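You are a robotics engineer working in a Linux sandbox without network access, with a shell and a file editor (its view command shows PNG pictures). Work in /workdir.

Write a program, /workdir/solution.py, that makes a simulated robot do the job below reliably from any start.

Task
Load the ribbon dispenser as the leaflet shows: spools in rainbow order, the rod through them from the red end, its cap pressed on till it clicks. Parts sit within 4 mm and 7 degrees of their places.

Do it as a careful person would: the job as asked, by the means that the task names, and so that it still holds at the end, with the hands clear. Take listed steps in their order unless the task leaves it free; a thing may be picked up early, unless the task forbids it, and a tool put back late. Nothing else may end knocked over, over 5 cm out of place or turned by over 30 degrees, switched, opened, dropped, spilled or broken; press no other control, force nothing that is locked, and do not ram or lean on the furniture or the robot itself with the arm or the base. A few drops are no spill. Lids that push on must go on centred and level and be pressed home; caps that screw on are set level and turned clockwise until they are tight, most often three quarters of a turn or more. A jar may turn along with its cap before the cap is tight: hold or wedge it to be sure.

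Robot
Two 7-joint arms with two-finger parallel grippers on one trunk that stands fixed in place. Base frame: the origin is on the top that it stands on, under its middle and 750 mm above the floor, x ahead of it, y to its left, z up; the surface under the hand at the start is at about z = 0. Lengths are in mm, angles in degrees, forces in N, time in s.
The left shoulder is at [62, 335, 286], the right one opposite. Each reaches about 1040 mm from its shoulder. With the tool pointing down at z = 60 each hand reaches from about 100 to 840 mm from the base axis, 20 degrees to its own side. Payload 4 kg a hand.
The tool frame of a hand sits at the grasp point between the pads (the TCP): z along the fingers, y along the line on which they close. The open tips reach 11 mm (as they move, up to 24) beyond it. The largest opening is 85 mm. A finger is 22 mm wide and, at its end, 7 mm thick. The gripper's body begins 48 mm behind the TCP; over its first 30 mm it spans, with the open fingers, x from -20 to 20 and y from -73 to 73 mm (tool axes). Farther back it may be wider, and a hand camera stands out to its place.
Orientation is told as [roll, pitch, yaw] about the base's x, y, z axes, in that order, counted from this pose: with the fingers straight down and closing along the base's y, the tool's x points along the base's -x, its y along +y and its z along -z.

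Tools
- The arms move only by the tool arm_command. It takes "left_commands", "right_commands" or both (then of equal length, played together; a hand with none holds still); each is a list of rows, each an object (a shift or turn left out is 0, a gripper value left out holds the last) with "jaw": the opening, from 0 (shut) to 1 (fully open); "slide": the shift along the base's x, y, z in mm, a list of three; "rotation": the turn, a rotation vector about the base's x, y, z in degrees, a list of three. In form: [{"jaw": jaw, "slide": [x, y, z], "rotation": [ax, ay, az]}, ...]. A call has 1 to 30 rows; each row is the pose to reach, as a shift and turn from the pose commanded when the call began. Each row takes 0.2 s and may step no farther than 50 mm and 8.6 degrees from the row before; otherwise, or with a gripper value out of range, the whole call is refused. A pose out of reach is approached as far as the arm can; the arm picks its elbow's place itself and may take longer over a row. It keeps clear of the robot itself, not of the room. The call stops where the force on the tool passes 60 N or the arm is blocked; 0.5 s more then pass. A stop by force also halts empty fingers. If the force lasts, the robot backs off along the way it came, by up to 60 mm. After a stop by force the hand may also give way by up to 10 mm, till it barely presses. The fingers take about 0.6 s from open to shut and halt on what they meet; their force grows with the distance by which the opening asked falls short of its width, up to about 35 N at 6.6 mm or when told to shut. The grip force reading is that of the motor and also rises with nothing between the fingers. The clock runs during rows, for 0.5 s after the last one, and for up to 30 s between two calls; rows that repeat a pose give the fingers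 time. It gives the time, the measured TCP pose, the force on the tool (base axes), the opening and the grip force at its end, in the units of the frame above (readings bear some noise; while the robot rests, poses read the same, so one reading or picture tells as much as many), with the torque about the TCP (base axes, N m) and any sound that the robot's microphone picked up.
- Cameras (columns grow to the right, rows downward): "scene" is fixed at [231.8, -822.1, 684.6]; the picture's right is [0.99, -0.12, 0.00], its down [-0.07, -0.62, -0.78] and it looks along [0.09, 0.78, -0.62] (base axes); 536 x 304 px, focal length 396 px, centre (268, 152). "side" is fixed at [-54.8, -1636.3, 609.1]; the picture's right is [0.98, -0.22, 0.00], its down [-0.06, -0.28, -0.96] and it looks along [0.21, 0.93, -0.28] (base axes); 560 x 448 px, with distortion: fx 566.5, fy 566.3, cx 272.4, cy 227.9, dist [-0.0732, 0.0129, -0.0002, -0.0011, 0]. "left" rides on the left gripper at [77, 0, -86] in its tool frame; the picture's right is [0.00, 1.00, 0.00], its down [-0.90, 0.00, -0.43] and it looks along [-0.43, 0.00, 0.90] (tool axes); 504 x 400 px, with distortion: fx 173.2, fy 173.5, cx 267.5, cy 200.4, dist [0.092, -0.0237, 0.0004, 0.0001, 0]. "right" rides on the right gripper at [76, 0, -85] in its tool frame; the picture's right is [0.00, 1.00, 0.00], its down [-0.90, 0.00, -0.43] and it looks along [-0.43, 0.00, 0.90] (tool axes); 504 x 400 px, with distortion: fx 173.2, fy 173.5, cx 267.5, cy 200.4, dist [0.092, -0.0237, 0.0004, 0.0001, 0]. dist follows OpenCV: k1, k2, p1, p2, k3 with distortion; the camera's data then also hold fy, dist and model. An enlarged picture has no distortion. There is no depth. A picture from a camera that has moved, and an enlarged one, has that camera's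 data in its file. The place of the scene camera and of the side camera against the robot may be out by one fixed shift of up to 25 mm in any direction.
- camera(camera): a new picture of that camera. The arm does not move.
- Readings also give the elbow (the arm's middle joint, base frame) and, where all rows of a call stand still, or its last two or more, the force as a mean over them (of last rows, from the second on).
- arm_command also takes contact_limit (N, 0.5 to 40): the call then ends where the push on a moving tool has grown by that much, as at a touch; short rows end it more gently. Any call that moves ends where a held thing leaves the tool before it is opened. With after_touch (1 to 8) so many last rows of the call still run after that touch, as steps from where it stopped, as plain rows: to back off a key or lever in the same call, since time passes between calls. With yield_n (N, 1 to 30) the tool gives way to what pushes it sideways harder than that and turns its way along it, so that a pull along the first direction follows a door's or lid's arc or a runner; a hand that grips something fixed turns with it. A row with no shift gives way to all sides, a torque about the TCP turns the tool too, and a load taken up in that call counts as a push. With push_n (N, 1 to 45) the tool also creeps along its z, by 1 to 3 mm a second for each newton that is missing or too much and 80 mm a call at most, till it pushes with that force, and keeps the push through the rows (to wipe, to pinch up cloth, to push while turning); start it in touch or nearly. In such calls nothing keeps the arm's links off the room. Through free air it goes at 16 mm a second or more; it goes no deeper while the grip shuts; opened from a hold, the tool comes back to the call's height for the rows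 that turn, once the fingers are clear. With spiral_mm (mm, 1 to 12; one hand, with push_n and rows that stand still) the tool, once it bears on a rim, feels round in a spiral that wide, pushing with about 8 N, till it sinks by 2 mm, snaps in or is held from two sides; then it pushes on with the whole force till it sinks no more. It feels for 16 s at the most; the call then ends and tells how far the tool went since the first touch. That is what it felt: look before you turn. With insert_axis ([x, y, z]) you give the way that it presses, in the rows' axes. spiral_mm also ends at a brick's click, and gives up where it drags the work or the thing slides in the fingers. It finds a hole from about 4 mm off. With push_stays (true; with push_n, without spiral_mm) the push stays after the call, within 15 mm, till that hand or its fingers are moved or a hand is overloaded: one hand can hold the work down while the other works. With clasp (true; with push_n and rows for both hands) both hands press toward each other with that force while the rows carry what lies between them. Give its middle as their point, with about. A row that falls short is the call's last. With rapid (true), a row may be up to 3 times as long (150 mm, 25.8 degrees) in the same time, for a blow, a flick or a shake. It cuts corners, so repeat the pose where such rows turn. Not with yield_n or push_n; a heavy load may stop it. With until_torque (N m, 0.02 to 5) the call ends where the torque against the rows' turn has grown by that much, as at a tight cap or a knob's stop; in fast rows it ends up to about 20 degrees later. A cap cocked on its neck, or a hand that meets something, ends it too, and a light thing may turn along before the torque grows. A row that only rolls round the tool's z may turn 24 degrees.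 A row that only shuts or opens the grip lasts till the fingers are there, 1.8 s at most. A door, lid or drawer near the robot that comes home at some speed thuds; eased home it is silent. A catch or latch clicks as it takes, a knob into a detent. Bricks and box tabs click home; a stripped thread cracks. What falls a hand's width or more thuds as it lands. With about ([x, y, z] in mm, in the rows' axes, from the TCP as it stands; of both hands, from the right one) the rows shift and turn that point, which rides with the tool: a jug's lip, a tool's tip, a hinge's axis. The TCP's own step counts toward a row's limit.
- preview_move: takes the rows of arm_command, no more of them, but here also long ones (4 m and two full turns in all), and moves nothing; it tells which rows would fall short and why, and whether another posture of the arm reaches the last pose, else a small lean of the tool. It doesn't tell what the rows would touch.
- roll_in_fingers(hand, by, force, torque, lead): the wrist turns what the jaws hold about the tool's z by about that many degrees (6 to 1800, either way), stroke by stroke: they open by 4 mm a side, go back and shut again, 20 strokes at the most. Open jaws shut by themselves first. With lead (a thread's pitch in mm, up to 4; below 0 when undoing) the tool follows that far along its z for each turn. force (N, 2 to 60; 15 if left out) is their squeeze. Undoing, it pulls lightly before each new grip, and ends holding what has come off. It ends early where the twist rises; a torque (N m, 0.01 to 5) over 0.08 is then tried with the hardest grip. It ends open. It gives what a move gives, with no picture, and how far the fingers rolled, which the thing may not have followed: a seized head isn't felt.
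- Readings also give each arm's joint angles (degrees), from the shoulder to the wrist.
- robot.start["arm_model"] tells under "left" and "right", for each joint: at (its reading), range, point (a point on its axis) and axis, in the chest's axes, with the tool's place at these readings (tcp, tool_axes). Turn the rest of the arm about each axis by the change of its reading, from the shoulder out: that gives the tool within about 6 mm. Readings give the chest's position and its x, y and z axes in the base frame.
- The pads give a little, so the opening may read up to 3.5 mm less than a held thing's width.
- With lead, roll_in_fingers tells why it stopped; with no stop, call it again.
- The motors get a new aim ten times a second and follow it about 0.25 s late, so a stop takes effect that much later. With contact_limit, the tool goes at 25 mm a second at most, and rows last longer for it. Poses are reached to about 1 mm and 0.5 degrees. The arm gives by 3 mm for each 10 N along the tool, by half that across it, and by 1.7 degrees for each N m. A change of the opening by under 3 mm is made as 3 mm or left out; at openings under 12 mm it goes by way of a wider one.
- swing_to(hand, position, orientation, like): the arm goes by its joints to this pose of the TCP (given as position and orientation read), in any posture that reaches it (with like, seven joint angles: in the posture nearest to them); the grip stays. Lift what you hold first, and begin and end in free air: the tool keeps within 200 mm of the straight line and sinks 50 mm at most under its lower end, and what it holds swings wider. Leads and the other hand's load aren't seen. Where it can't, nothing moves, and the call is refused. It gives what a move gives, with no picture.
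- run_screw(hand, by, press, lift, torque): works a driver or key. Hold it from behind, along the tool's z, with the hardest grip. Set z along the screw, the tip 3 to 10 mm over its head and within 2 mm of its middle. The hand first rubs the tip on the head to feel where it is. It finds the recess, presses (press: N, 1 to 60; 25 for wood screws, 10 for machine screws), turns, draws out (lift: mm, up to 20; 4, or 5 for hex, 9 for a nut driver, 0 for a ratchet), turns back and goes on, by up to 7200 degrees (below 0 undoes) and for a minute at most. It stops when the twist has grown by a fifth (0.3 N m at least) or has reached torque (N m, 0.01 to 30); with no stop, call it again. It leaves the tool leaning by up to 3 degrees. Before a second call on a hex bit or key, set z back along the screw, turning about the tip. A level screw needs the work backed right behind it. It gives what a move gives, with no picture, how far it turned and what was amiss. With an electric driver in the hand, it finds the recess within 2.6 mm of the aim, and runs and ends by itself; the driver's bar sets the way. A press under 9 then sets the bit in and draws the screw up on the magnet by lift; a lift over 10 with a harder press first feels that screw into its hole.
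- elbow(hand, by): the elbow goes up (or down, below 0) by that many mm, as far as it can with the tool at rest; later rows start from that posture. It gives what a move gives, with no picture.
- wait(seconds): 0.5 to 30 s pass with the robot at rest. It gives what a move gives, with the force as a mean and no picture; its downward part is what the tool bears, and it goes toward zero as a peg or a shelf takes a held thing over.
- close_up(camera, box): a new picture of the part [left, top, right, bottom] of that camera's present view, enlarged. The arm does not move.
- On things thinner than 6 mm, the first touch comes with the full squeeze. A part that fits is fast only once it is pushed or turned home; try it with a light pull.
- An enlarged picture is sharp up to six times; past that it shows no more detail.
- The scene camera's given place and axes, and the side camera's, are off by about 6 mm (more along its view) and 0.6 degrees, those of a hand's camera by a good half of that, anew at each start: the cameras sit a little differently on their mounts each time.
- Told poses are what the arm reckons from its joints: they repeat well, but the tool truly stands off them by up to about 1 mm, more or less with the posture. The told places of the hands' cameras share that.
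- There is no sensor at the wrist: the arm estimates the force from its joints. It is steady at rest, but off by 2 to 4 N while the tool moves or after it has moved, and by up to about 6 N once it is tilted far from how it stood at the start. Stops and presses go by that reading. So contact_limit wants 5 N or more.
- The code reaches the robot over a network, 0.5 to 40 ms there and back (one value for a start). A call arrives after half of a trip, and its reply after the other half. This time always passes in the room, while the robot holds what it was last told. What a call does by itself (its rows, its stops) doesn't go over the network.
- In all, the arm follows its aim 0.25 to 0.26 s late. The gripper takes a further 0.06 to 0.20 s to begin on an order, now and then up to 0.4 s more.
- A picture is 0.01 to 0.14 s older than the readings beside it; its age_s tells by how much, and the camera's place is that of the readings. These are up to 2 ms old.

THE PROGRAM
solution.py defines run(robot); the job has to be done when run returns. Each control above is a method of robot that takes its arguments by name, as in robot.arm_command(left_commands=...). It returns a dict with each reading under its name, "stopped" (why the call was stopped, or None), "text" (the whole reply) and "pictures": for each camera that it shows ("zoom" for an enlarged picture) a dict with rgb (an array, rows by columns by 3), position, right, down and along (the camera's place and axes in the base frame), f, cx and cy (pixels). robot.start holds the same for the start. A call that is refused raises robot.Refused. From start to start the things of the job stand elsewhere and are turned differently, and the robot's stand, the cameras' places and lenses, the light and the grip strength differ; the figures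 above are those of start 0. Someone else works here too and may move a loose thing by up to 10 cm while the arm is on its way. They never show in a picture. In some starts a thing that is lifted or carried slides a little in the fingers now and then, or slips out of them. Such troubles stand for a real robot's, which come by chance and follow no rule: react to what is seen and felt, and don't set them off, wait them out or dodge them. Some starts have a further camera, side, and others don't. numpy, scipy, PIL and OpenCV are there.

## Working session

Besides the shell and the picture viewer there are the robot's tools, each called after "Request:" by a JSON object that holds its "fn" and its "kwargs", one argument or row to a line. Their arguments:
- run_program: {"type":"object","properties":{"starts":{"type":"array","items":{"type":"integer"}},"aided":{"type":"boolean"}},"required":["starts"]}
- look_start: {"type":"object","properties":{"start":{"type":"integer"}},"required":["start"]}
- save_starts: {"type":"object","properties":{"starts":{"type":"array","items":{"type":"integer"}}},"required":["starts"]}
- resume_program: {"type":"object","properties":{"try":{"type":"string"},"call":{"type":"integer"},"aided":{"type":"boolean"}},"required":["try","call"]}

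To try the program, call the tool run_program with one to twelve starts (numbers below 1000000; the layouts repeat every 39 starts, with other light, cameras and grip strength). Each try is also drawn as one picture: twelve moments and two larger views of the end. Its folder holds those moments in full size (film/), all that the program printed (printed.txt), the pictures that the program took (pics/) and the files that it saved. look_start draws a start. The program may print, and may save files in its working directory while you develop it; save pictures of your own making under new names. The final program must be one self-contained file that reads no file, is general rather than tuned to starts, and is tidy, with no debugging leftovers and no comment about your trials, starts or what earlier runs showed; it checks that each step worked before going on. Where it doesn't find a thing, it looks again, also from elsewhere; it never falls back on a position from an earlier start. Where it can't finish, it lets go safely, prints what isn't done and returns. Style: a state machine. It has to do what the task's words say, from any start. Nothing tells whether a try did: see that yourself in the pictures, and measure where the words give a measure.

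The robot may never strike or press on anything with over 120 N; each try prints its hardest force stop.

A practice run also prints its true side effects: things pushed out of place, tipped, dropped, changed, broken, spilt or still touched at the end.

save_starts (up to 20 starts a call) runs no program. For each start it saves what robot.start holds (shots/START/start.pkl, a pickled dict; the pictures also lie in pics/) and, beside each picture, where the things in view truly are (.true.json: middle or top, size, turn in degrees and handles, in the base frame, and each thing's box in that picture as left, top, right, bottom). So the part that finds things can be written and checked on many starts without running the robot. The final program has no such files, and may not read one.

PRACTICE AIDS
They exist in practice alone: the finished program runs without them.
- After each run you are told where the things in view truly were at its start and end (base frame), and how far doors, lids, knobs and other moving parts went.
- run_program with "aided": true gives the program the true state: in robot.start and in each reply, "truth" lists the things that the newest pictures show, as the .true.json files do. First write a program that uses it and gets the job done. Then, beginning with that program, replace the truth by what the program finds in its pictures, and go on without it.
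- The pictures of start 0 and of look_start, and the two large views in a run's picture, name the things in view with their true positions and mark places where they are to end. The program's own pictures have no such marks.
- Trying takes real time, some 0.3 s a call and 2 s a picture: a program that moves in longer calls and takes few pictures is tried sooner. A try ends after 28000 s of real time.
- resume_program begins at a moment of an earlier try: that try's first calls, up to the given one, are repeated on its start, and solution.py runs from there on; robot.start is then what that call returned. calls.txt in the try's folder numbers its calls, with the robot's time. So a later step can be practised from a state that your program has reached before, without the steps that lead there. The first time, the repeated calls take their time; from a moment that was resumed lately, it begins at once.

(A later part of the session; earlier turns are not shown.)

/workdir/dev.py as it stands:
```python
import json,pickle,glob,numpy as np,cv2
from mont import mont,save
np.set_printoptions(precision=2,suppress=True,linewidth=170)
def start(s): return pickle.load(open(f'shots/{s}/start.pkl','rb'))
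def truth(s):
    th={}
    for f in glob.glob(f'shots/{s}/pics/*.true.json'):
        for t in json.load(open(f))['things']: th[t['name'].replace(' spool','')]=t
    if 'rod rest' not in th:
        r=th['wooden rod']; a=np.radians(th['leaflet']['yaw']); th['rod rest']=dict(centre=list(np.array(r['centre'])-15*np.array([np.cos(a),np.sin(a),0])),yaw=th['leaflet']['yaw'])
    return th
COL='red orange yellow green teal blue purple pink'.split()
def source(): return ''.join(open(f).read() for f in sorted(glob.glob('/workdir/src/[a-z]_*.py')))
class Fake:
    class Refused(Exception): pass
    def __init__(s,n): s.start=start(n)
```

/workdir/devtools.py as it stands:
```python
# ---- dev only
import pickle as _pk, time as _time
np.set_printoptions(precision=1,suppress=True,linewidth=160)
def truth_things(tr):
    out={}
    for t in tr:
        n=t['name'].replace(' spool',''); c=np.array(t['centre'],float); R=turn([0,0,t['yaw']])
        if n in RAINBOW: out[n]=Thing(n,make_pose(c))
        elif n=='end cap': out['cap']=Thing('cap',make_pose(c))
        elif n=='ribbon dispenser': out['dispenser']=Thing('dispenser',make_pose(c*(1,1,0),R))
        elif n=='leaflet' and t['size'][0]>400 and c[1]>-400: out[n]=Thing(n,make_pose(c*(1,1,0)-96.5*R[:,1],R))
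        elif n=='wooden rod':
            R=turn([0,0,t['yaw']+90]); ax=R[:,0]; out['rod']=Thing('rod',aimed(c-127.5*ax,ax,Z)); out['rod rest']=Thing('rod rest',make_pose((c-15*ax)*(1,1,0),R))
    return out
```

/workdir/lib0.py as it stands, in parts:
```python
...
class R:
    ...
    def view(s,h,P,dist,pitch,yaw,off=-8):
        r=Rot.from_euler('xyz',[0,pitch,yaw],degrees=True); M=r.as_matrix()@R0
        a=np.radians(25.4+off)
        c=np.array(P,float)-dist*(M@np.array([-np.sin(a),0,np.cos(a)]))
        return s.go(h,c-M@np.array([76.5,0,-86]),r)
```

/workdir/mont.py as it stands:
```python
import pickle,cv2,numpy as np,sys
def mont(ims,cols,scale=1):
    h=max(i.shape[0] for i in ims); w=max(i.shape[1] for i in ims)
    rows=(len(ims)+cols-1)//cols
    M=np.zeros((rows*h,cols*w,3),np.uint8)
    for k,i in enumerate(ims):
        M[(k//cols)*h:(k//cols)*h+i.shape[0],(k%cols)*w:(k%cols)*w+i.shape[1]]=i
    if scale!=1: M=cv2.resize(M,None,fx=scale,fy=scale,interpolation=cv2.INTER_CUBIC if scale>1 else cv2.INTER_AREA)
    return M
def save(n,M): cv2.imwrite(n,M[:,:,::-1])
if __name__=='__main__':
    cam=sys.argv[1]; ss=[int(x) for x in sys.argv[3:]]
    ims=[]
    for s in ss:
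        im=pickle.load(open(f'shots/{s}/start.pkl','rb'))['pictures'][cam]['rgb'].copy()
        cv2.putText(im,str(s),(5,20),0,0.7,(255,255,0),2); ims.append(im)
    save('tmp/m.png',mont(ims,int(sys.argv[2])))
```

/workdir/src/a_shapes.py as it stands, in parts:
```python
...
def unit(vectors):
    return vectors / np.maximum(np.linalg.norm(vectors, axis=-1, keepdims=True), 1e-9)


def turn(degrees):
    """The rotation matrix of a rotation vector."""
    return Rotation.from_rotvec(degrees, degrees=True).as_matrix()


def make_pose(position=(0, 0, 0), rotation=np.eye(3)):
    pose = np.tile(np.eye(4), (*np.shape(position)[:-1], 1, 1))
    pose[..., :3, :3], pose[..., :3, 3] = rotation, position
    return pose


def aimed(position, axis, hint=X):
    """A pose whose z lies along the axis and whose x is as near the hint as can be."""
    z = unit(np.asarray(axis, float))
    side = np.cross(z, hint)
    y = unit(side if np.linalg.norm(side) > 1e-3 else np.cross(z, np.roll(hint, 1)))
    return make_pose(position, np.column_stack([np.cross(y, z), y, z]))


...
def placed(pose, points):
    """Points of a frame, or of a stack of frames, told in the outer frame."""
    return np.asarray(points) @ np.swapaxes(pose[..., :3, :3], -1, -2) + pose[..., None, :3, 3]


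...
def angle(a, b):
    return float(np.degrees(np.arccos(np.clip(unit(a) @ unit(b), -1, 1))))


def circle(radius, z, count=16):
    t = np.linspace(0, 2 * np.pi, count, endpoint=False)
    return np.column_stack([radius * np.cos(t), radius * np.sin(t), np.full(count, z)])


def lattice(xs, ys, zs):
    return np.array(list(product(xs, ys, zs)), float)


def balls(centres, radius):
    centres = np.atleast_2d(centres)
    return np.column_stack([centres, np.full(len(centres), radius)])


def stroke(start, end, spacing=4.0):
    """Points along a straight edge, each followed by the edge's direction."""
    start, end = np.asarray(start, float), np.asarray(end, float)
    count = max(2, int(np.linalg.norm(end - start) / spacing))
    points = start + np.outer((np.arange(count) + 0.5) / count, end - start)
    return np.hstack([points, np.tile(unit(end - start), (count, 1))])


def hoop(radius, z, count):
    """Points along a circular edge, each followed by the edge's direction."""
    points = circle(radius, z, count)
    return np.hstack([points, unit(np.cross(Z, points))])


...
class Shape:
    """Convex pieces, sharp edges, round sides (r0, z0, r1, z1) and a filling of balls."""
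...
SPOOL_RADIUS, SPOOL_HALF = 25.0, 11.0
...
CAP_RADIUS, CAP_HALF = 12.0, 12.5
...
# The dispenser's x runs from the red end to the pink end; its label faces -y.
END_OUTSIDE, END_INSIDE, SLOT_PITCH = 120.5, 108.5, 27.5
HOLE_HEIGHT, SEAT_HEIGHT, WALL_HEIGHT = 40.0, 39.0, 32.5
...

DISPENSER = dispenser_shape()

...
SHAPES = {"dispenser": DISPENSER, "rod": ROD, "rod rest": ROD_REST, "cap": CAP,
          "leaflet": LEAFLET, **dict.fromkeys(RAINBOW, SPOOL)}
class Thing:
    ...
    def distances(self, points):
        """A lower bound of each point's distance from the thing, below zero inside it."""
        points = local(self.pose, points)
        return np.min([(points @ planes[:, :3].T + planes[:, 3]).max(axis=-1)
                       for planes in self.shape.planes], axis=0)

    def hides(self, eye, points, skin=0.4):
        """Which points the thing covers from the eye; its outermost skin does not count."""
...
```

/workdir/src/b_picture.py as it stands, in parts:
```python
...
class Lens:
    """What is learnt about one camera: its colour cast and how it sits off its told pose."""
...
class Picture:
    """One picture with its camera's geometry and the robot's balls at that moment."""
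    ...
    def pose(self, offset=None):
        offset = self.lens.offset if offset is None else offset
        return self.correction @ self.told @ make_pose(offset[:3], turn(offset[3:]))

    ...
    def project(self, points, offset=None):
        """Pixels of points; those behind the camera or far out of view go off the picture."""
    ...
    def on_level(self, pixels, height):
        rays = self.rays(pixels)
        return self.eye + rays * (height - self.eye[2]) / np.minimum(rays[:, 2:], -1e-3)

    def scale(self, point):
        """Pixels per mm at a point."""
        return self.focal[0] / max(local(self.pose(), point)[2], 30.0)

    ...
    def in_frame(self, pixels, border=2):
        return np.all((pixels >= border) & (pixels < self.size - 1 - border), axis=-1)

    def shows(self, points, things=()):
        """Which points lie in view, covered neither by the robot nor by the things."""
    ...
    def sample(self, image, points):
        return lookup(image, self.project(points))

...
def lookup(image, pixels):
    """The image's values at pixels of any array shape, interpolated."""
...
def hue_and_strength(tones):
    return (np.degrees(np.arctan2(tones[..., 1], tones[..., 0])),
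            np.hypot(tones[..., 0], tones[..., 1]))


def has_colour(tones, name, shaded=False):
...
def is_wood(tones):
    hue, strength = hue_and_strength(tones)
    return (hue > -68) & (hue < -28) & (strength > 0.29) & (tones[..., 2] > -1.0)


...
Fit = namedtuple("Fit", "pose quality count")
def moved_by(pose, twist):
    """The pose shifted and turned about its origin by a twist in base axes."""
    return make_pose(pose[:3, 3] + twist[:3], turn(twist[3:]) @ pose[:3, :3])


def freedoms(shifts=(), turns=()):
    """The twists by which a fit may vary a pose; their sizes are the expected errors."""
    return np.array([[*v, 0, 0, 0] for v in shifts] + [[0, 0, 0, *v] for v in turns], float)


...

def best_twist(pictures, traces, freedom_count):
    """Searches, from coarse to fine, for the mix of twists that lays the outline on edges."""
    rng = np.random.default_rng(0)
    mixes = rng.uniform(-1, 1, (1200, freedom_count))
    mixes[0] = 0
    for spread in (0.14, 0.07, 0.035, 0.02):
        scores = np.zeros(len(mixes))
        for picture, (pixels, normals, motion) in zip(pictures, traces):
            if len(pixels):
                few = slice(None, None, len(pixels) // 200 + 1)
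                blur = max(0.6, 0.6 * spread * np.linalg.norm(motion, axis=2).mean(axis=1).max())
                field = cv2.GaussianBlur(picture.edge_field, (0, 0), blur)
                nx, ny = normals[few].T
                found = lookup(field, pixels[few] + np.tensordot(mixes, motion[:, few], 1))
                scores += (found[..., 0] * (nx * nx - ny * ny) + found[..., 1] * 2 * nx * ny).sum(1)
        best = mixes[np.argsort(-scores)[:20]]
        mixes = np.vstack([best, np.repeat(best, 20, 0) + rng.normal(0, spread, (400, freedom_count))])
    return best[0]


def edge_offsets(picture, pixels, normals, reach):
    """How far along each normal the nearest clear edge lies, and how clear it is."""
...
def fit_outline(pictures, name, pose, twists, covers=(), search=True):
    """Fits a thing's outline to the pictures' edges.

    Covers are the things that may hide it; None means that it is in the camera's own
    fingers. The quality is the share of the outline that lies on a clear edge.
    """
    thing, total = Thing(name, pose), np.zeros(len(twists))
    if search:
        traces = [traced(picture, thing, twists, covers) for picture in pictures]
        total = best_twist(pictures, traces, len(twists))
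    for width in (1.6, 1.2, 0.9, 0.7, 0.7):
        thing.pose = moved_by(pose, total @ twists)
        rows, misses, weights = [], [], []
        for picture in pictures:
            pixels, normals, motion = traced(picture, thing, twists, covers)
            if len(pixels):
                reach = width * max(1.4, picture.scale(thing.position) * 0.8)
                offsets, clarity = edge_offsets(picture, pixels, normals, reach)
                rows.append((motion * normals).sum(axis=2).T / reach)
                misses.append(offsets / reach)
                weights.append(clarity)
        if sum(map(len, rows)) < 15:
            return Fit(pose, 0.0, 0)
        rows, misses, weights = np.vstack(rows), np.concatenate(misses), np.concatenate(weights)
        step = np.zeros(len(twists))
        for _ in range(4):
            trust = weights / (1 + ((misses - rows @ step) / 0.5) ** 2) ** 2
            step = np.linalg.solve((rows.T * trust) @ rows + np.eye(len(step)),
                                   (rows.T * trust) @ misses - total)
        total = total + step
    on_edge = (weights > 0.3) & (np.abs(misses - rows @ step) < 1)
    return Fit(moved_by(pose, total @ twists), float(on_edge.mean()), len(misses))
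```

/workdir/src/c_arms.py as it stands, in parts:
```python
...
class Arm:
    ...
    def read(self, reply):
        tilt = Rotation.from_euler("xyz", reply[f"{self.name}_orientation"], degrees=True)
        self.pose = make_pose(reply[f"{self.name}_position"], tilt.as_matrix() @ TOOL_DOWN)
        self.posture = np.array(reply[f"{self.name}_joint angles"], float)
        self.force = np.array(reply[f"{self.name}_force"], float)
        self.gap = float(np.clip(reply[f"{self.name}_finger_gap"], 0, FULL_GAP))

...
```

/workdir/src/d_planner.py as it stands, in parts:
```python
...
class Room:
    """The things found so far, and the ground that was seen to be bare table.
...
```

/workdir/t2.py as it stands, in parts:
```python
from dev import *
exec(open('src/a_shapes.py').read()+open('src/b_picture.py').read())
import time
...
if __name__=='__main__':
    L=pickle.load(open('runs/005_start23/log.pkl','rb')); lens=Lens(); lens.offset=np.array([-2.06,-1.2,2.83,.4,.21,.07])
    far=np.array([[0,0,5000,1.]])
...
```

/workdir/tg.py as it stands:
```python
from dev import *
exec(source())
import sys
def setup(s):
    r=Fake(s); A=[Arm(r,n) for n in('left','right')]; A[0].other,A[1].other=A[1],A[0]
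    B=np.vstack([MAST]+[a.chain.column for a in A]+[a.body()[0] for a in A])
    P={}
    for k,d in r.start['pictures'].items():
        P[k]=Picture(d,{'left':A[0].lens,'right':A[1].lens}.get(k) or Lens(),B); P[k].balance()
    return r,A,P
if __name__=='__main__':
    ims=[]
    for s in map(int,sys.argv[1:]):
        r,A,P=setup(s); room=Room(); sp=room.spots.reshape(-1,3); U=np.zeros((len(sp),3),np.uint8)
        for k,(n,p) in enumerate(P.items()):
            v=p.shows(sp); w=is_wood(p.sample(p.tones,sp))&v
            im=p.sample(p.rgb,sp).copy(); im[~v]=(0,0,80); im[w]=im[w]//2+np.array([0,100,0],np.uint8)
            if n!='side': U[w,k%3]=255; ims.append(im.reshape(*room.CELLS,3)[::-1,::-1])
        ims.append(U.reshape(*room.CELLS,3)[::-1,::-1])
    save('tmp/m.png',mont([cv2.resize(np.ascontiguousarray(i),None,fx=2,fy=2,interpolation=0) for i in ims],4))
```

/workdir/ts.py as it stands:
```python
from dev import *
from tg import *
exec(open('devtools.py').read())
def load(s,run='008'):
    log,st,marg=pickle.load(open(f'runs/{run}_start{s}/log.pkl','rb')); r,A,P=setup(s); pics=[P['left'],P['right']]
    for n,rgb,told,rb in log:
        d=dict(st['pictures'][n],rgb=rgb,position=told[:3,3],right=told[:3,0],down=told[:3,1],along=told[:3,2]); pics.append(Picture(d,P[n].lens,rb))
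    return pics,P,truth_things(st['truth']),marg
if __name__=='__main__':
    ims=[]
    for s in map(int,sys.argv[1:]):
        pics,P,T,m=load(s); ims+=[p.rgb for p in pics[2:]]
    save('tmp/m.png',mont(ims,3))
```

View /workdir/tmp/m.png

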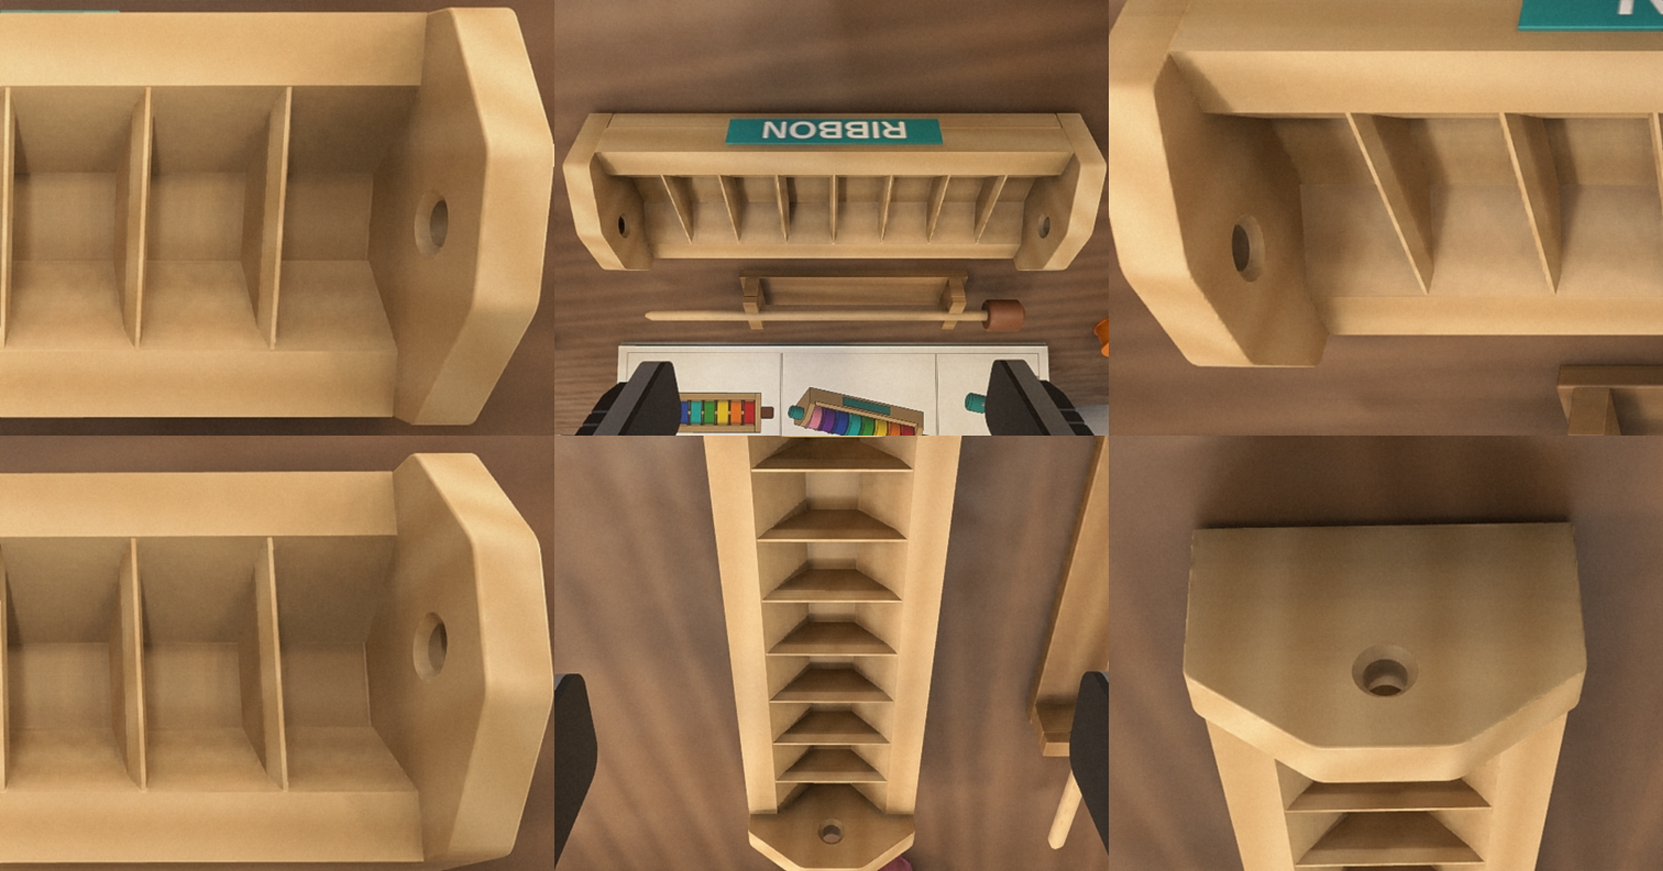

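```bash
cd /workdir; cat > t3.py <<'E'
from dev import *
exec(source())
import sys
L=pickle.load(open('runs/005_start23/log.pkl','rb')); lens=Lens()
far=np.array([[0,0,5000,1.]]); P=[Picture(l[3],lens,far) for l in L[:13]]
names='eo ei pitch wall yin yout gy sh ty top hole cs'.split(); d0=np.array([120.5,108.5,27.5,32.5,26,40,40,38.5,14,57.5,40,6.6])
def shape(d,cnt=None):
    eo,ei,pitch,wall,yin,yout,gy,sh,ty,top,hole,cs=d
    def st(a,b,n):
        a,b=np.array(a,float),np.array(b,float); return np.hstack([a+np.outer((np.arange(n)+.5)/n,b-a),np.tile(unit(b-a),(n,1))])
    gable=[(-gy,0),(-gy,sh),(-ty,top),(ty,top),(gy,sh),(gy,0)]
    pieces=[lattice((-ei,ei),(-yout,yout),(0,wall))]; E=[st((x,-25,wall),(x,25,wall),12) for x in np.arange(-3,4)*pitch]
    for s in(-1,1):
        f=s*ei,s*eo; pieces.append(np.array([(x,y,z) for x in f for y,z in gable],float))
        for x in f:
            E+=[st((x,*a),(x,*b),12) for a,b in zip(gable[1:4],gable[2:5])]; E.append(hoop(cs,x,16)[:,[2,0,1,5,3,4]]+(0,0,hole,0,0,0))
        E+=[st((f[1],*gable[a]),(f[1],*gable[b]),10) for a,b in((0,1),(4,5),(5,0))]
        E+=[st((f[0],*g),(f[1],*g),5) for g in (gable[1],gable[4])]
        E+=[st((-ei,s*y,z),(ei,s*y,z),36) for y,z in((yin,wall),(yout,wall),(yout,0))]
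    return pieces,np.vstack(E)
x=np.concatenate([[-2.06,-1.2,2.83,.4,.21,.07],[283.6,2.7,-90],d0,np.zeros(13*3)]); sig=np.concatenate([[3]*3,[.4]*3,[50]*3,[.3,3,3,3,3,3,.3,3,3,3,3,3],[.3]*39]); x0=x.copy(); x0[:6]=0
def proj(x,i,E):
    T=make_pose([x[6]+x[21+3*i],x[7]+x[22+3*i],x[23+3*i]],turn([0,0,x[8]])); return P[i].project(placed(T,E[:,:3]),x[:6]),T
for it,width in enumerate([2,1.6,1.2,1,.8,.7,.6,.6]):
    lens.offset=x[:6]; pcs,E=shape(x[9:21]); SHAPES['d']=Shape(pcs); obs=[]
    for i,p in enumerate(P):
        px,T=proj(x,i,E); pts=placed(T,E[:,:3]); v=p.in_frame(px,6)&~Thing('d',T).hides(p.eye,pts)
        n=unit(p.project(pts+.1*E[:,3:]@T[:3,:3].T)-px)[:,::-1]*(-1,1); sc=p.scale(T[:3,3]+30*Z); off,cl=edge_offsets(p,px[v],n[v],width*max(1.4,sc*.8))
        obs.append((v,px[v]+off[:,None]*n[v],n[v],cl,sc))
    def res(x,raw=False):
        E=shape(x[9:21])[1]; r=[((proj(x,i,E)[0][v]-t)*n).sum(1)/sc*np.sqrt(cl)/.3 for i,(v,t,n,cl,sc) in enumerate(obs)]
        return r if raw else np.concatenate(r+[(x-x0)/sig*3])
    x=least_squares(res,x,loss='soft_l1',max_nfev=6).x
print(x[:9],dict(zip(names,x[9:21].round(2))),x[21:].reshape(-1,3).T,[np.median(np.abs(r)*.3).round(2) for r in res(x,1)],sep='\n')
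ims=[]
for i in (1,5,10,11):
    im=cv2.resize(P[i].rgb,None,fx=1.6,fy=1.6,interpolation=2)
    for u in proj(x,i,shape(x[9:21])[1])[0][obs[i][0]]: cv2.circle(im,tuple(np.round(((u+.5)*1.6-.5)*8).astype(int)),10,(0,0,255),-1,shift=3)
    ims.append(im)
save('tmp/m.png',mont(ims,2))
E
python t3.py
```

```text
[ -1.84  -2.82   2.83  -0.01   0.2   -0.02 283.29   2.72 -89.83]
{'eo': np.float64(120.48), 'ei': np.float64(108.58), 'pitch': np.float64(27.59), 'wall': np.float64(31.52), 'yin': np.float64(26.32), 'yout': np.float64(40.18), 'gy': np.float64(39.88), 'sh': np.float64(40.4), 'ty': np.float64(13.98), 'top': np.float64(58.27), 'hole': np.float64(40.21), 'cs': np.float64(6.5)}
[[-0.02 -0.08  0.01  0.68  1.32  0.33  0.09 -0.17 -0.33 -0.07  0.12 -0.11 -0.06]
 [-0.11 -0.   -0.22  0.15  0.02  0.34  0.3   0.11 -0.16  0.11 -0.03 -0.1  -0.39]
 [ 0.42 -0.04  0.45  0.81  0.37  1.39  0.14  0.05  0.32 -0.06 -0.05 -0.31 -0.6 ]]
[np.float64(0.11), np.float64(0.11), np.float64(0.09), np.float64(0.16), np.float64(0.14), np.float64(0.1), np.float64(0.14), np.float64(0.12), np.float64(0.08), np.float64(0.07), np.float64(0.09), np.float64(0.11), np.float64(0.08)]
```

View /workdir/tmp/m.png

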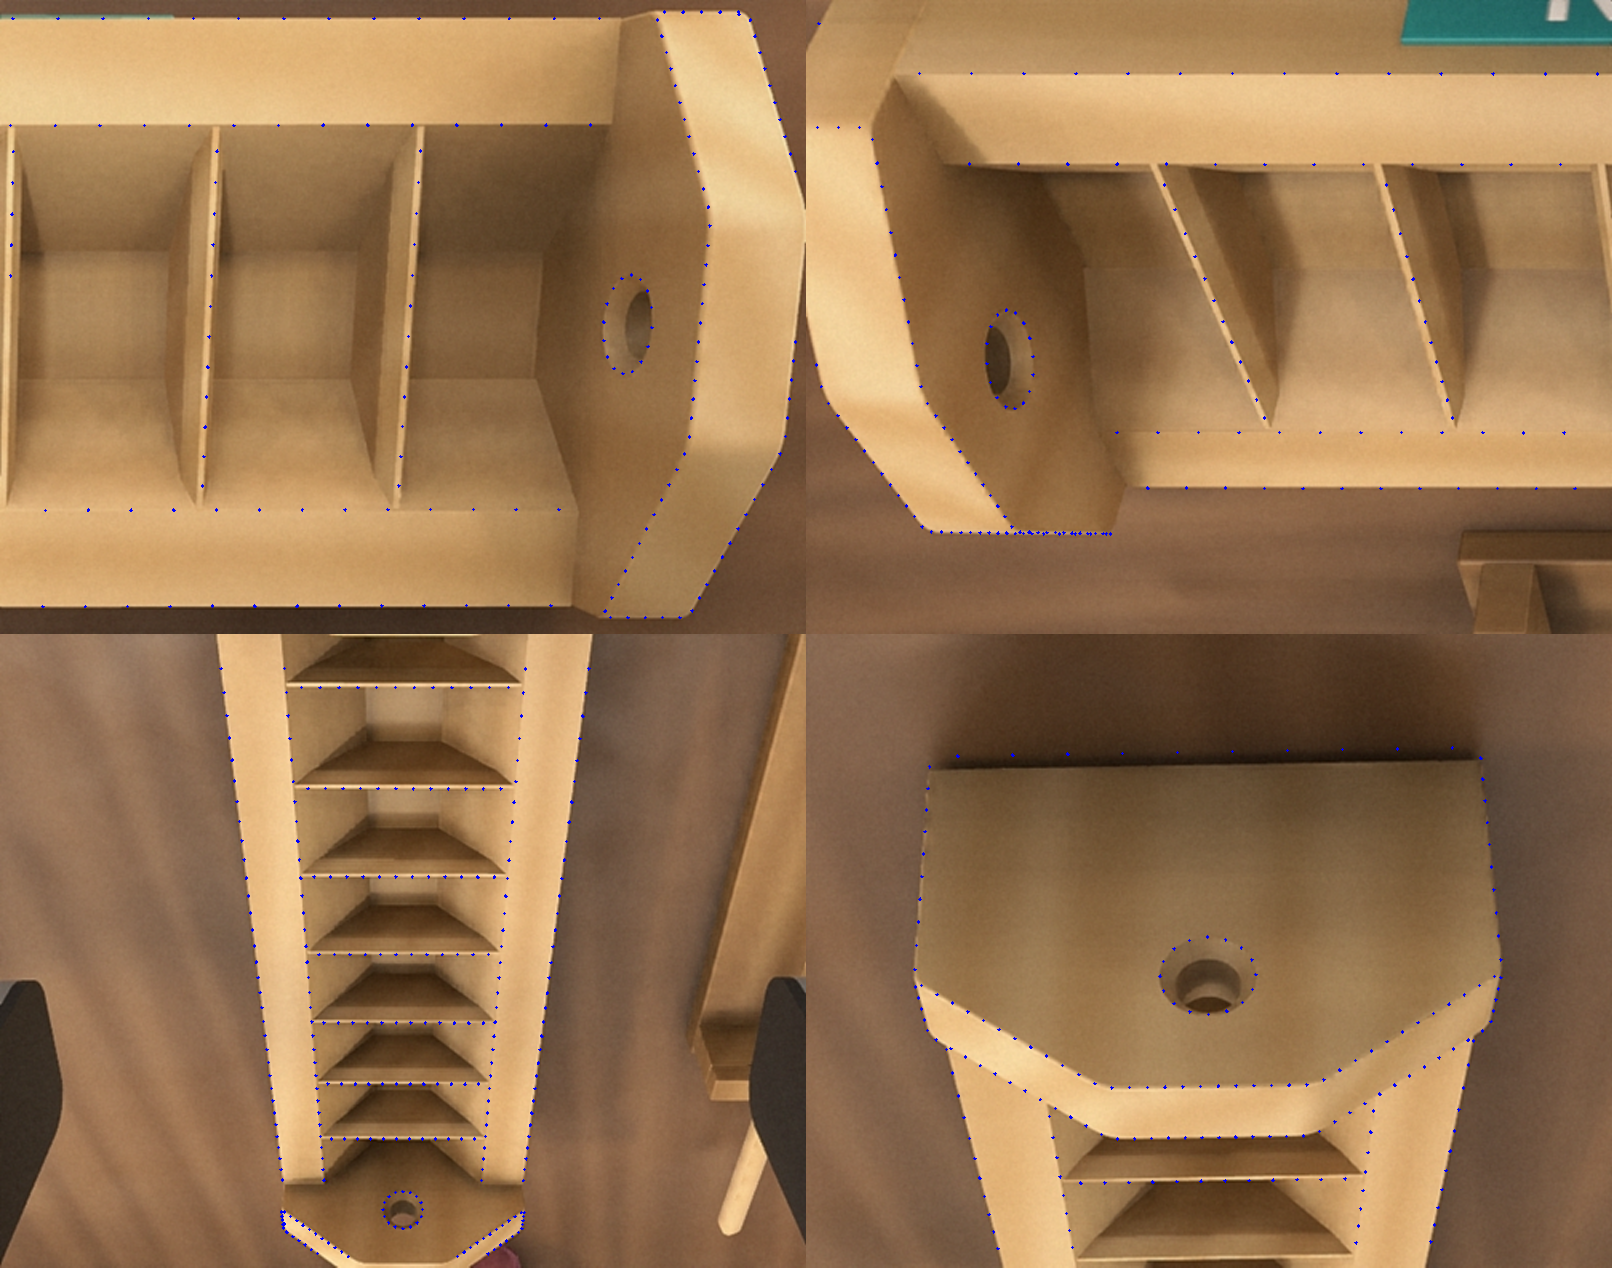

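```bash
cd /workdir; python - <<'E'
s=open('t3.py').read()
s=s.replace("ty top hole cs'","ty zb hole cs'").replace("14,57.5,40,6.6","14,0.5,39.4,6.5").replace("27.5,32.5,26,40,40,38.5","27.5,30.7,26.3,40,40,39.5")
s=s.replace("ty,top,hole,cs=d","ty,zb,hole,cs=d; top=57.4").replace("(-gy,0)","(-gy,zb)").replace("(gy,0)","(gy,zb)").replace("(yout,0))","(yout,zb))")
s=s.replace("st((x,-25,wall),(x,25,wall),12) for x in np.arange(-3,4)*pitch","st((x+e,-25,wall),(x+e,25,wall),8) for x in np.arange(-3,4)*pitch for e in(-.5,.5)")
s=s.replace("x[23+3*i]],","x[23+3*i]+x[23::3].mean()*20],").replace("np.zeros(13*3)]","np.tile([0,0,.04],13)]")
open('t3.py','w').write(s)
E
python t3.py
```

```text
[  0.33  -2.4    1.79  -0.03  -0.14   0.23 283.67   3.29 -90.19]
{'eo': np.float64(120.42), 'ei': np.float64(108.53), 'pitch': np.float64(27.63), 'wall': np.float64(30.32), 'yin': np.float64(26.36), 'yout': np.float64(40.24), 'gy': np.float64(39.91), 'sh': np.float64(39.5), 'ty': np.float64(14.01), 'zb': np.float64(1.68), 'hole': np.float64(39.34), 'cs': np.float64(6.48)}
[[-0.09 -0.22  0.02 -0.11  0.13  0.25  0.32  0.05 -0.08  0.04  0.15 -0.14 -0.13]
 [-0.06  0.01 -0.23  0.32 -0.03  0.07  0.26  0.04 -0.17 -0.09  0.    0.1  -0.05]
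 [ 0.44  0.1   0.25  0.75  0.75  0.51 -0.03  0.03  0.1  -0.    0.01 -0.7  -0.88]]
[np.float64(0.09), np.float64(0.04), np.float64(0.04), np.float64(0.11), np.float64(0.06), np.float64(0.05), np.float64(0.1), np.float64(0.04), np.float64(0.05), np.float64(0.06), np.float64(0.09), np.float64(0.1), np.float64(0.1)]
```

```bash
cd /workdir; python - <<'E'
s=open('src/a_shapes.py').read()
a=s.index("END_OUTSIDE, END_INSIDE, SLOT_PITCH"); b=s.index("DISPENSER = dispenser_shape()")
s=s[:a]+'''END_OUTSIDE, END_INSIDE, SIDE_OUTSIDE, SIDE_INSIDE = 120.5, 108.5, 40.0, 26.3
HOLE_HEIGHT, SEAT_HEIGHT, WALL_HEIGHT = 39.4, 39.0, 30.5
DIVIDERS = np.arange(-3, 4) * 27.6
SLOTS = np.convolve([-END_INSIDE - 0.5, *DIVIDERS, END_INSIDE + 0.5], (0.5, 0.5), "valid")


def dispenser_shape():
    gable = [(-40, 1.5), (-40, 39.5), (-14, 57.4), (14, 57.4), (40, 39.5), (40, 1.5)]
    pieces = [lattice((-END_INSIDE, END_INSIDE), (-SIDE_OUTSIDE, SIDE_OUTSIDE), (0, WALL_HEIGHT))]
    edges = [stroke((x + face, -25, WALL_HEIGHT), (x + face, 25, WALL_HEIGHT), 6)
             for x in DIVIDERS for face in (-0.5, 0.5)]
    for side in (-1, 1):
        faces = side * END_INSIDE, side * END_OUTSIDE
        pieces.append(np.array([(x, y, z) for x in faces for y, z in gable], float))
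        for x in faces:
            edges += [stroke((x, *a), (x, *b), 2.5) for a, b in zip(gable[1:4], gable[2:5])]
            edges.append(hoop(6.5, x, 16)[:, [2, 0, 1, 5, 3, 4]] + (0, 0, HOLE_HEIGHT, 0, 0, 0))
        edges += [stroke((faces[1], *gable[a]), (faces[1], *gable[b]))
                  for a, b in ((0, 1), (4, 5), (5, 0))]
        edges += [stroke((-END_INSIDE, side * y, z), (END_INSIDE, side * y, z), 6) for y, z in
                  ((SIDE_INSIDE, WALL_HEIGHT), (SIDE_OUTSIDE, WALL_HEIGHT), (SIDE_OUTSIDE, 1.5))]
    filling = np.vstack([balls(lattice(np.linspace(-105, 105, 9), (-24, 24), (19,)), 19),
                         balls(lattice(np.linspace(-100, 100, 9), (0,), (40,)), 27)])
    return Shape(pieces, edges, filling=filling)


'''+s[b:]
open('src/a_shapes.py','w').write(s)
E
cat > src/bb_finding.py <<'E'
# ------------------------------------------------------------- finding things

# Patterns are patches (x from, x to, y from, y to, weight) in a thing's own frame.
PATTERNS = {
    "leaflet": [(-210, 210, 0, 30, 1 / 3), (-210, 210, -45, -5, -1 / 3),
                (-255, -215, 0, 90, -1 / 6), (215, 255, 0, 90, -1 / 6)],
    "dispenser": [(-120, 120, -40, 40, 0.2), (-120, 120, -40, -26, 0.15), (-120, 120, 26, 40, 0.15),
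                  (-120, 120, -62, -46, -0.15), (-120, 120, 46, 62, -0.15),
                  (-148, -128, -40, 40, -0.1), (128, 148, -40, 40, -0.1)],
    "rod": [(15, 195, -4, 4, 0.4), (195, 266, -4, 4, 0.3), (15, 195, -36, -8, -0.15),
            (15, 195, 8, 36, -0.15), (200, 266, -20, -8, -0.1), (200, 266, 8, 20, -0.1),
            (-12, 10, -10, 10, -0.12), (272, 292, -5, 5, -0.08)]}
SEARCH_AREA = np.dstack([np.indices((312, 300)).transpose(1, 2, 0) * 4.0 + (-200, -660),
                         np.full((312, 300), 28.0)])


def best_places(name, image, spots, count=3):
    """The upright poses, with their scores, at which a thing's pattern fits a top view best."""
    step = spots[1, 0, 0] - spots[0, 0, 0]
    radius = int(np.abs(PATTERNS[name]).max() * 1.08 / step)
    across = (np.indices((2 * radius + 1,) * 2).transpose(1, 2, 0) - radius) * step
    yaws, scores = np.arange(0, 180 if name == "dispenser" else 360, 3), []
    for yaw in yaws:
        x, y = np.moveaxis(across @ turn(yaw * Z)[:2, :2], 2, 0)
        kernel = np.zeros(x.shape, np.float32)
        for x0, x1, y0, y1, weight in PATTERNS[name]:
            patch = ((np.minimum(x - x0, x1 - x) / step + 0.5).clip(0, 1)
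                     * (np.minimum(y - y0, y1 - y) / step + 0.5).clip(0, 1))
            kernel += weight * patch / patch.sum()
        scores.append(cv2.filter2D(image, -1, kernel, borderType=cv2.BORDER_CONSTANT))
    best, turned, places = np.max(scores, axis=0), np.argmax(scores, axis=0), []
    for _ in range(count):
        cell = np.unravel_index(best.argmax(), best.shape)
        places.append((best[cell], make_pose(spots[cell] * (1, 1, 0), turn(yaws[turned[cell]] * Z))))
        best[np.linalg.norm(spots - spots[cell], axis=2) < 50] = -1
    return places


def pale_wood_view(pictures, covers):
    """A top view of how much paler and yellower than the table each spot is."""
    total, weights = np.zeros((2, *SEARCH_AREA.shape[:2]), np.float32)
    for picture in pictures:
        seen = picture.shows(SEARCH_AREA.reshape(-1, 3), covers).reshape(total.shape)
        tones = picture.sample(picture.tones, SEARCH_AREA[seen])
        wood = is_wood(tones) & (hue_and_strength(tones)[1] < 0.75)
        pale = 0.8 * tones[:, 2] - 6 * (tones[:, 0] + tones[:, 1])
        pale = np.where(wood, pale - np.median(pale[wood]) if wood.any() else 0, 0)
        weight = np.linalg.norm(SEARCH_AREA[seen] - picture.eye, axis=1) ** -4
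        total[seen] += weight * 1e10 * pale.clip(-0.4, 1.2)
        weights[seen] += weight * 1e10
    return total / np.maximum(weights, 0.01)


def paper_view(pictures, spots):
    """A top view: 1 where paper was seen and never the table, -1 where the table was seen."""
    paper, wood = np.zeros((2, *spots.shape[:2]), bool)
    for picture in pictures:
        seen = picture.shows(spots.reshape(-1, 3)).reshape(paper.shape)
        tones = picture.sample(picture.tones, spots)
        paper |= seen & (hue_and_strength(tones)[1] < 0.25) & (tones[..., 2] > 0.1)
        wood |= seen & is_wood(tones)
    return np.where(wood, -1, paper).astype(np.float32)


def radius_of(name):
    return CAP_RADIUS if name == "cap" else SPOOL_RADIUS


def blobs(picture, name):
    """The middles of the patches in a thing's colour that are about as big as it on the table."""
    mask = has_colour(picture.tones, name).astype(np.uint8)
    mask = cv2.morphologyEx(mask, cv2.MORPH_OPEN, np.ones((2, 2)))
    _, _, stats, middles = cv2.connectedComponentsWithStats(mask)
    found = []
    for area, middle in zip(stats[1:, cv2.CC_STAT_AREA], middles[1:] - 0.5):
        point = picture.on_level(middle, 17)[0]
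        full = np.pi * (radius_of(name) * picture.scale(point)) ** 2
        if max(0.15 * full, 10) < area < 5 * full and picture.shows(point[None])[0]:
            found.append((abs(np.log(area / full)), tuple(middle)))
    return [np.array(middle) for _, middle in sorted(found)[:6]]


def colour_shares(picture, thing, covers):
    """The shares of a spool or the cap, and of a ring round it, that show its colour.

    None if too little of it is in view.
    """
    radius, eye = radius_of(thing.name), picture.eye
    facing = np.sign((eye - thing.position) @ thing.axis)
    body = placed(thing.pose, np.vstack([circle(radius * k, 8 * facing, 16) for k in (0.6, 0.8)]))
    ring = placed(aimed(thing.position, eye - thing.position), circle(radius + 12, 0, 24))
    shares = []
    for points, shaded in ((body, True), (ring, False)):
        seen = picture.shows(points, covers)
        if seen.mean() < 0.4:
            return None
        shares.append(has_colour(picture.sample(picture.tones, points[seen]), thing.name, shaded).mean())
    return shares


def looks_right(picture, thing, covers):
    shares = colour_shares(picture, thing, covers)
    return shares is not None and shares[0] > 0.65 and shares[1] < 0.25


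def label_evidence(pictures, pose, covers):
    """Above zero if the dispenser's label is seen where this pose has it, below if opposite."""
    evidence = 0.0
    for picture, side in product(pictures, (-1, 1)):
        points = placed(pose, lattice(range(-44, 45, 4), (side * SIDE_OUTSIDE,), (12, 17, 22)))
        facing = unit(picture.eye - points.mean(axis=0)) @ pose[:3, 1] * side
        seen = picture.shows(points, covers)
        if facing * picture.scale(points.mean(axis=0)) > 0.15 and seen.sum() > 25:
            share = has_colour(picture.sample(picture.tones, points[seen]), "teal").mean()
            evidence -= side * seen.mean() * (1.0 if share > 0.25 else -0.4 if share < 0.03 else 0.0)
    return evidence


E
cat > t4.py <<'E'
from ts import *
import time
def yaw(p): return np.degrees(np.arctan2(p[1,0],p[0,0]))
for s in (0,1,12,17,19,38):
    pics,P,T,m=load(s); room=Room(); print('START',s)
    for pp in (pics[:2]+[P['scene']],pics):
        t=time.time(); print(' leaf',[(round(float(sc),2),(p-T['leaflet'].pose)[:2,3].round(),round(yaw(p)-yaw(T['leaflet'].pose))) for sc,p in best_places('leaflet',paper_view(pp,room.spots),room.spots,2)],round(time.time()-t,2))
    t=time.time(); V=pale_wood_view(pics,[T['leaflet']]); t1=time.time()-t
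    for sc,p in best_places('dispenser',V,SEARCH_AREA,2):
        f=fit_outline(pics,'dispenser',p,freedoms([10*X,10*Y],[4*Z]),[T['leaflet']]); print(' disp',round(float(sc),2),(p-T['dispenser'].pose)[:2,3],(f.pose-T['dispenser'].pose)[:2,3],round(yaw(f.pose)-yaw(T['dispenser'].pose),1),round(f.quality,2),round(label_evidence(pics,f.pose,[]),1))
    V[T['dispenser'].distances(SEARCH_AREA)<12]=0
    for sc,p in best_places('rod',V,SEARCH_AREA,2):
        q=aimed(p[:3,3]+28*Z,p[:3,0],Z); f=fit_outline(pics,'rod',q,freedoms([20*p[:3,0],8*p[:3,1]],[3*Z]),[T['leaflet'],T['dispenser']]); print(' rod',round(float(sc),2),(q-T['rod'].pose)[:2,3],(f.pose-T['rod'].pose)[:2,3],round(angle(f.pose[:3,2],T['rod'].axis),1),round(f.quality,2))
    print(' t',round(t1,1),round(time.time()-t,1))
E
python t4.py
```

```text
START 0Traceback (most recent call last):
  File "/workdir/t4.py", line 7, in <module>
    t=time.time(); print(' leaf',[(round(float(sc),2),(p-T['leaflet'].pose)[:2,3].round(),round(yaw(p)-yaw(T['leaflet'].pose))) for sc,p in best_places('leaflet',paper_view(pp,room.spots),room.spots,2)],round(time.time()-t,2))
                                                                                                                                            ^^^^^^^^^^^
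NameError: name 'best_places' is not defined
```

```bash
cd /workdir; mv src/e_eyes.py src/f_eyes.py; mv src/d_planner.py src/e_planner.py; mv src/c_arms.py src/d_arms.py; mv src/bb_finding.py src/c_finding.py; python t4.py
```

```text
START 0
 leaf [(0.83, array([ 5., 19.]), 3), (0.58, array([-15., 109.]), 0)] 0.19
 leaf [(0.82, array([5., 9.]), 0), (0.67, array([-15., 109.]), -3)] 0.29
 disp 0.4 [ 0. -6.] [ 1.  -2.4] 179.5 0.56 -0.8
 disp 0.28 [-12.  46.] [-10.2  51.6] 179.5 0.41 -0.8
 rod 0.55 [-2.5 -2.7] [ 1.1 -2. ] 0.4 0.59
 rod 0.5 [  49.5 -278.7] [  58.5 -281. ] 179.7 0.55
 t 0.1 1.3
START 1
 leaf [(0.95, array([  2., -10.]), -2), (0.7, array([-878.,  660.]), 265)] 0.19
 leaf [(0.84, array([12., -0.]), 1), (0.7, array([-218.,  600.]), 220)] 0.28
 disp 0.45 [5. 2.] [-4.1  1.2] 179.5 0.63 -0.4
 disp 0.35 [53. 18.] [49.7 17.2] 179.6 0.53 0.0
 rod 0.56 [2.1 7.7] [-2.9  3.3] 0.2 0.68
 rod 0.51 [-265.9  -80.3] [-271.4  -78.1] 180.0 0.55
 t 0.1 1.4
START 12
 leaf [(0.9, array([ 7., -1.]), 1), (0.69, array([-463., -681.]), 16)] 0.22
 leaf [(0.89, array([ 7., -1.]), 1), (0.65, array([-3., 49.]), 1)] 0.34
 disp 0.24 [-2.  5.] [-0.2  0.3] -0.8 0.7 0.0
 disp 0.18 [ 46. -15.] [ 52.5 -19.6] -0.8 0.57 -0.4
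 rod 0.53 [-3.7 -2.2] [-0.7 -0.8] 0.4 0.61
 rod 0.47 [  56.3 -278.2] [  50.6 -276.4] 179.5 0.56
 t 0.1 1.5
START 17
 leaf [(0.76, array([-679., -630.]), -87), (0.71, array([-449., -770.]), 183)] 0.22
 leaf [(0.84, array([1., 0.]), 0), (0.72, array([-429., -760.]), 183)] 0.32
 disp 0.31 [ 2. -3.] [0.6 0.6] 179.8 0.52 -0.6
 disp 0.22 [-6. 49.] [-8.4 55.2] 179.9 0.43 -1.2
 rod 0.42 [-0.1  1.1] [-2.6 -1.8] 0.3 0.62
 rod 0.4 [  43.9 -278.9] [  42.9 -279.4] 179.7 0.56
 t 0.1 1.4
START 19
 leaf [(0.75, array([6., 0.]), 3), (0.66, array([-24., 110.]), 0)] 0.2
 leaf [(0.85, array([6., 0.]), 0), (0.74, array([-514.,  -70.]), 123)] 0.26
 disp 0.16 [-207. -169.] [-215.3 -174.4] 225.1 0.47 -0.4
 disp 0.15 [21. 11.] [6.8 6.2] 180.0 0.5 -0.4
 rod 0.51 [-3.5  2.3] [-2.1 -1.2] 0.1 0.57
 rod 0.46 [  56.5 -277.7] [  56.4 -279.5] 179.8 0.54
 t 0.1 1.1
START 38
 leaf [(0.91, array([  1., -17.]), 0), (0.62, array([-49., -27.]), 0)] 0.2
 leaf [(0.67, array([321., -17.]), 315), (0.66, array([-759., -127.]), 258)] 0.27
 disp 0.37 [2. 2.] [3.8 1.9] -0.3 0.58 0.0
 disp 0.22 [-38. -30.] [-40.3 -30. ] -0.4 0.48 0.0
 rod 0.42 [-273.2  -66. ] [-268.4  -74.6] 179.8 0.4
 rod 0.42 [ 6.8 -6. ] [ 8.2 -8.6] 1.9 0.52
 t 0.1 1.2
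```

```bash
cd /workdir; python - <<'E'
s=open('src/b_picture.py').read()
s=s.replace('''def best_twist(pictures''','''def alignment(field, pixels, normals):
    """How clearly an edge with the given normal runs through each pixel, from -1 to 1."""
    (nx, ny), found = normals.T, lookup(field, pixels)
    return found[..., 0] * (nx * nx - ny * ny) + found[..., 1] * 2 * nx * ny


def best_twist(pictures''')
s=s.replace('''                nx, ny = normals[few].T
                found = lookup(field, pixels[few] + np.tensordot(mixes, motion[:, few], 1))
                scores += (found[..., 0] * (nx * nx - ny * ny) + found[..., 1] * 2 * nx * ny).sum(1)
''','''                moved = pixels[few] + np.tensordot(mixes, motion[:, few], 1)
                scores += alignment(field, moved, normals[few]).mean(axis=1) * len(pixels)
''')
s=s.replace("The quality is the share of the outline that lies on a clear edge.","The quality tells how much of the outline lies along clear edges.")
s=s.replace("rows, misses, weights = [], [], []","rows, misses, weights, matches = [], [], [], []")
s=s.replace("                weights.append(clarity)\n","""                weights.append(clarity)
                found = pixels + offsets.clip(-reach, reach)[:, None] * normals
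                matches.append(alignment(picture.edge_field, found, normals))
""")
s=s.replace('''    on_edge = (weights > 0.3) & (np.abs(misses - rows @ step) < 1)
    return Fit(moved_by(pose, total @ twists), float(on_edge.mean()), len(misses))''','''    return Fit(moved_by(pose, total @ twists), float(np.concatenate(matches).mean()), len(misses))''')
open('src/b_picture.py','w').write(s)
s=open('src/c_finding.py').read()
s=s.replace("wood = is_wood(tones) & (hue_and_strength(tones)[1] < 0.75)","wood = is_wood(tones) & ~has_colour(tones, \"orange\")")
s=s.replace("pale = 0.8 * tones[:, 2] - 6 * (tones[:, 0] + tones[:, 1])","pale = 0.6 * tones[:, 2] - 6 * (tones[:, 0] + tones[:, 1])")
a=s.index('def paper_view'); b=s.index('def radius_of')
s=s[:a]+'''def paper_view(pictures, spots):
    """A top view that runs from 1 where paper was seen to -1 where the table was."""
    total, weights = np.zeros((2, *spots.shape[:2]), np.float32)
    for picture in pictures:
        seen = picture.shows(spots.reshape(-1, 3)).reshape(total.shape)
        tones = picture.sample(picture.tones, spots[seen])
        total[seen] += np.where(is_wood(tones), -1, hue_and_strength(tones)[1] < 0.25)
        weights[seen] += 1
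    return total / np.maximum(weights, 1)


'''+s[b:]
open('src/c_finding.py','w').write(s)
s=open('t4.py').read()
s=s.replace("round(yaw(p)-yaw(T['leaflet'].pose)))","round(fit_outline(pp,'leaflet',p,freedoms([20*X,20*Y],[3*Z])).quality,2))")
open('t4.py','w').write(s)
E
python t4.py | sed 's/array//g'
```

```text
START 0
 leaf [(0.7, ([-5., 19.]), 0.69), (0.56, ([ -45., -721.]), 0.12)] 0.27
 leaf [(0.65, ([-5., 19.]), 0.64), (0.61, ([-475., -721.]), 0.61)] 0.42
 disp 0.38 [ 0. -6.] [ 1.  -2.3] 179.5 0.54 -0.8
 disp 0.26 [-12.  46.] [-10.   51.8] 179.5 0.31 -0.8
 rod 0.51 [-2.5 -2.7] [ 1.1 -2. ] 0.4 0.59
 rod 0.47 [  49.5 -278.7] [  58.5 -281. ] 179.7 0.54
 t 0.1 1.3
START 1
 leaf [(0.7, ([-878.,  660.]), 0.53), (0.67, ([ 2., -0.]), 0.8)] 0.25
 leaf [(0.69, ([ 2., -0.]), 0.73), (0.61, ([72., 20.]), 0.45)] 0.38
 disp 0.43 [5. 2.] [-4.1  1.2] 179.5 0.58 -0.4
 disp 0.33 [53. 18.] [48.9 17. ] 179.5 0.3 0.0
 rod 0.51 [2.1 7.7] [-2.9  3.3] 0.2 0.65
 rod 0.47 [-265.9  -80.3] [-271.4  -78.1] 180.0 0.54
 t 0.1 1.1
START 12
 leaf [(0.72, ([ 7., -1.]), 0.79), (0.69, ([-463., -681.]), 0.72)] 0.25
 leaf [(0.67, ([-3., 19.]), 0.78), (0.58, ([-13.,  79.]), 0.32)] 0.4
 disp 0.24 [-2.  5.] [-0.2  0.3] -0.7 0.68 0.0
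 disp 0.17 [ 46. -11.] [ 52.5 -19.6] -0.8 0.34 -0.4
 rod 0.51 [-3.7 -2.2] [-0.7 -0.8] 0.4 0.6
 rod 0.45 [  56.3 -278.2] [  50.6 -276.4] 179.5 0.57
 t 0.1 1.1
START 17
 leaf [(0.76, ([-679., -630.]), 0.85), (0.71, ([-449., -770.]), 0.39)] 0.22
 leaf [(0.71, ([-429., -760.]), 0.57), (0.59, ([-9., 50.]), 0.44)] 0.4
 disp 0.3 [ 2. -3.] [0.1 0.4] 180.2 0.54 -0.6
 disp 0.22 [-6. 49.] [-8.6 55.1] 180.0 0.34 -1.2
 rod 0.4 [-0.1  1.1] [-2.6 -1.8] 0.3 0.62
 rod 0.38 [  43.9 -278.9] [  42.9 -279.4] 179.7 0.58
 t 0.1 1.2
START 19
 leaf [(0.59, ([-14.,  80.]), 0.41), (0.58, ([-204., -540.]), 0.28)] 0.25
 leaf [(0.72, ([-524.,  -80.]), 0.31), (0.7, ([-484.,  -40.]), 0.32)] 0.34
 disp 0.16 [21.  7.] [5.4 4.7] 180.4 0.47 -0.4
 disp 0.14 [-207. -169.] [-215.6 -173.9] 224.7 0.16 -0.4
 rod 0.48 [-3.5  2.3] [-2.1 -1.2] 0.1 0.6
 rod 0.44 [  56.5 -277.7] [  56.4 -279.5] 179.8 0.54
 t 0.1 1.0
START 38
 leaf [(0.57, ([-709.,  683.]), 0.83), (0.56, ([-869.,  443.]), 0.49)] 0.22
 leaf [(0.69, ([311.,  -7.]), 0.38), (0.55, ([-9., -7.]), 0.69)] 0.37
 disp 0.36 [2. 2.] [4.7 2.5] -0.3 0.55 0.0
 disp 0.21 [-38. -30.] [-40.3 -29.9] -0.5 0.25 0.0
 rod 0.39 [-273.2  -66. ] [-268.4  -74.6] 179.8 0.45
 rod 0.39 [ 6.8 -6. ] [ 8.2 -8.6] 1.9 0.58
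 t 0.1 1.1
```

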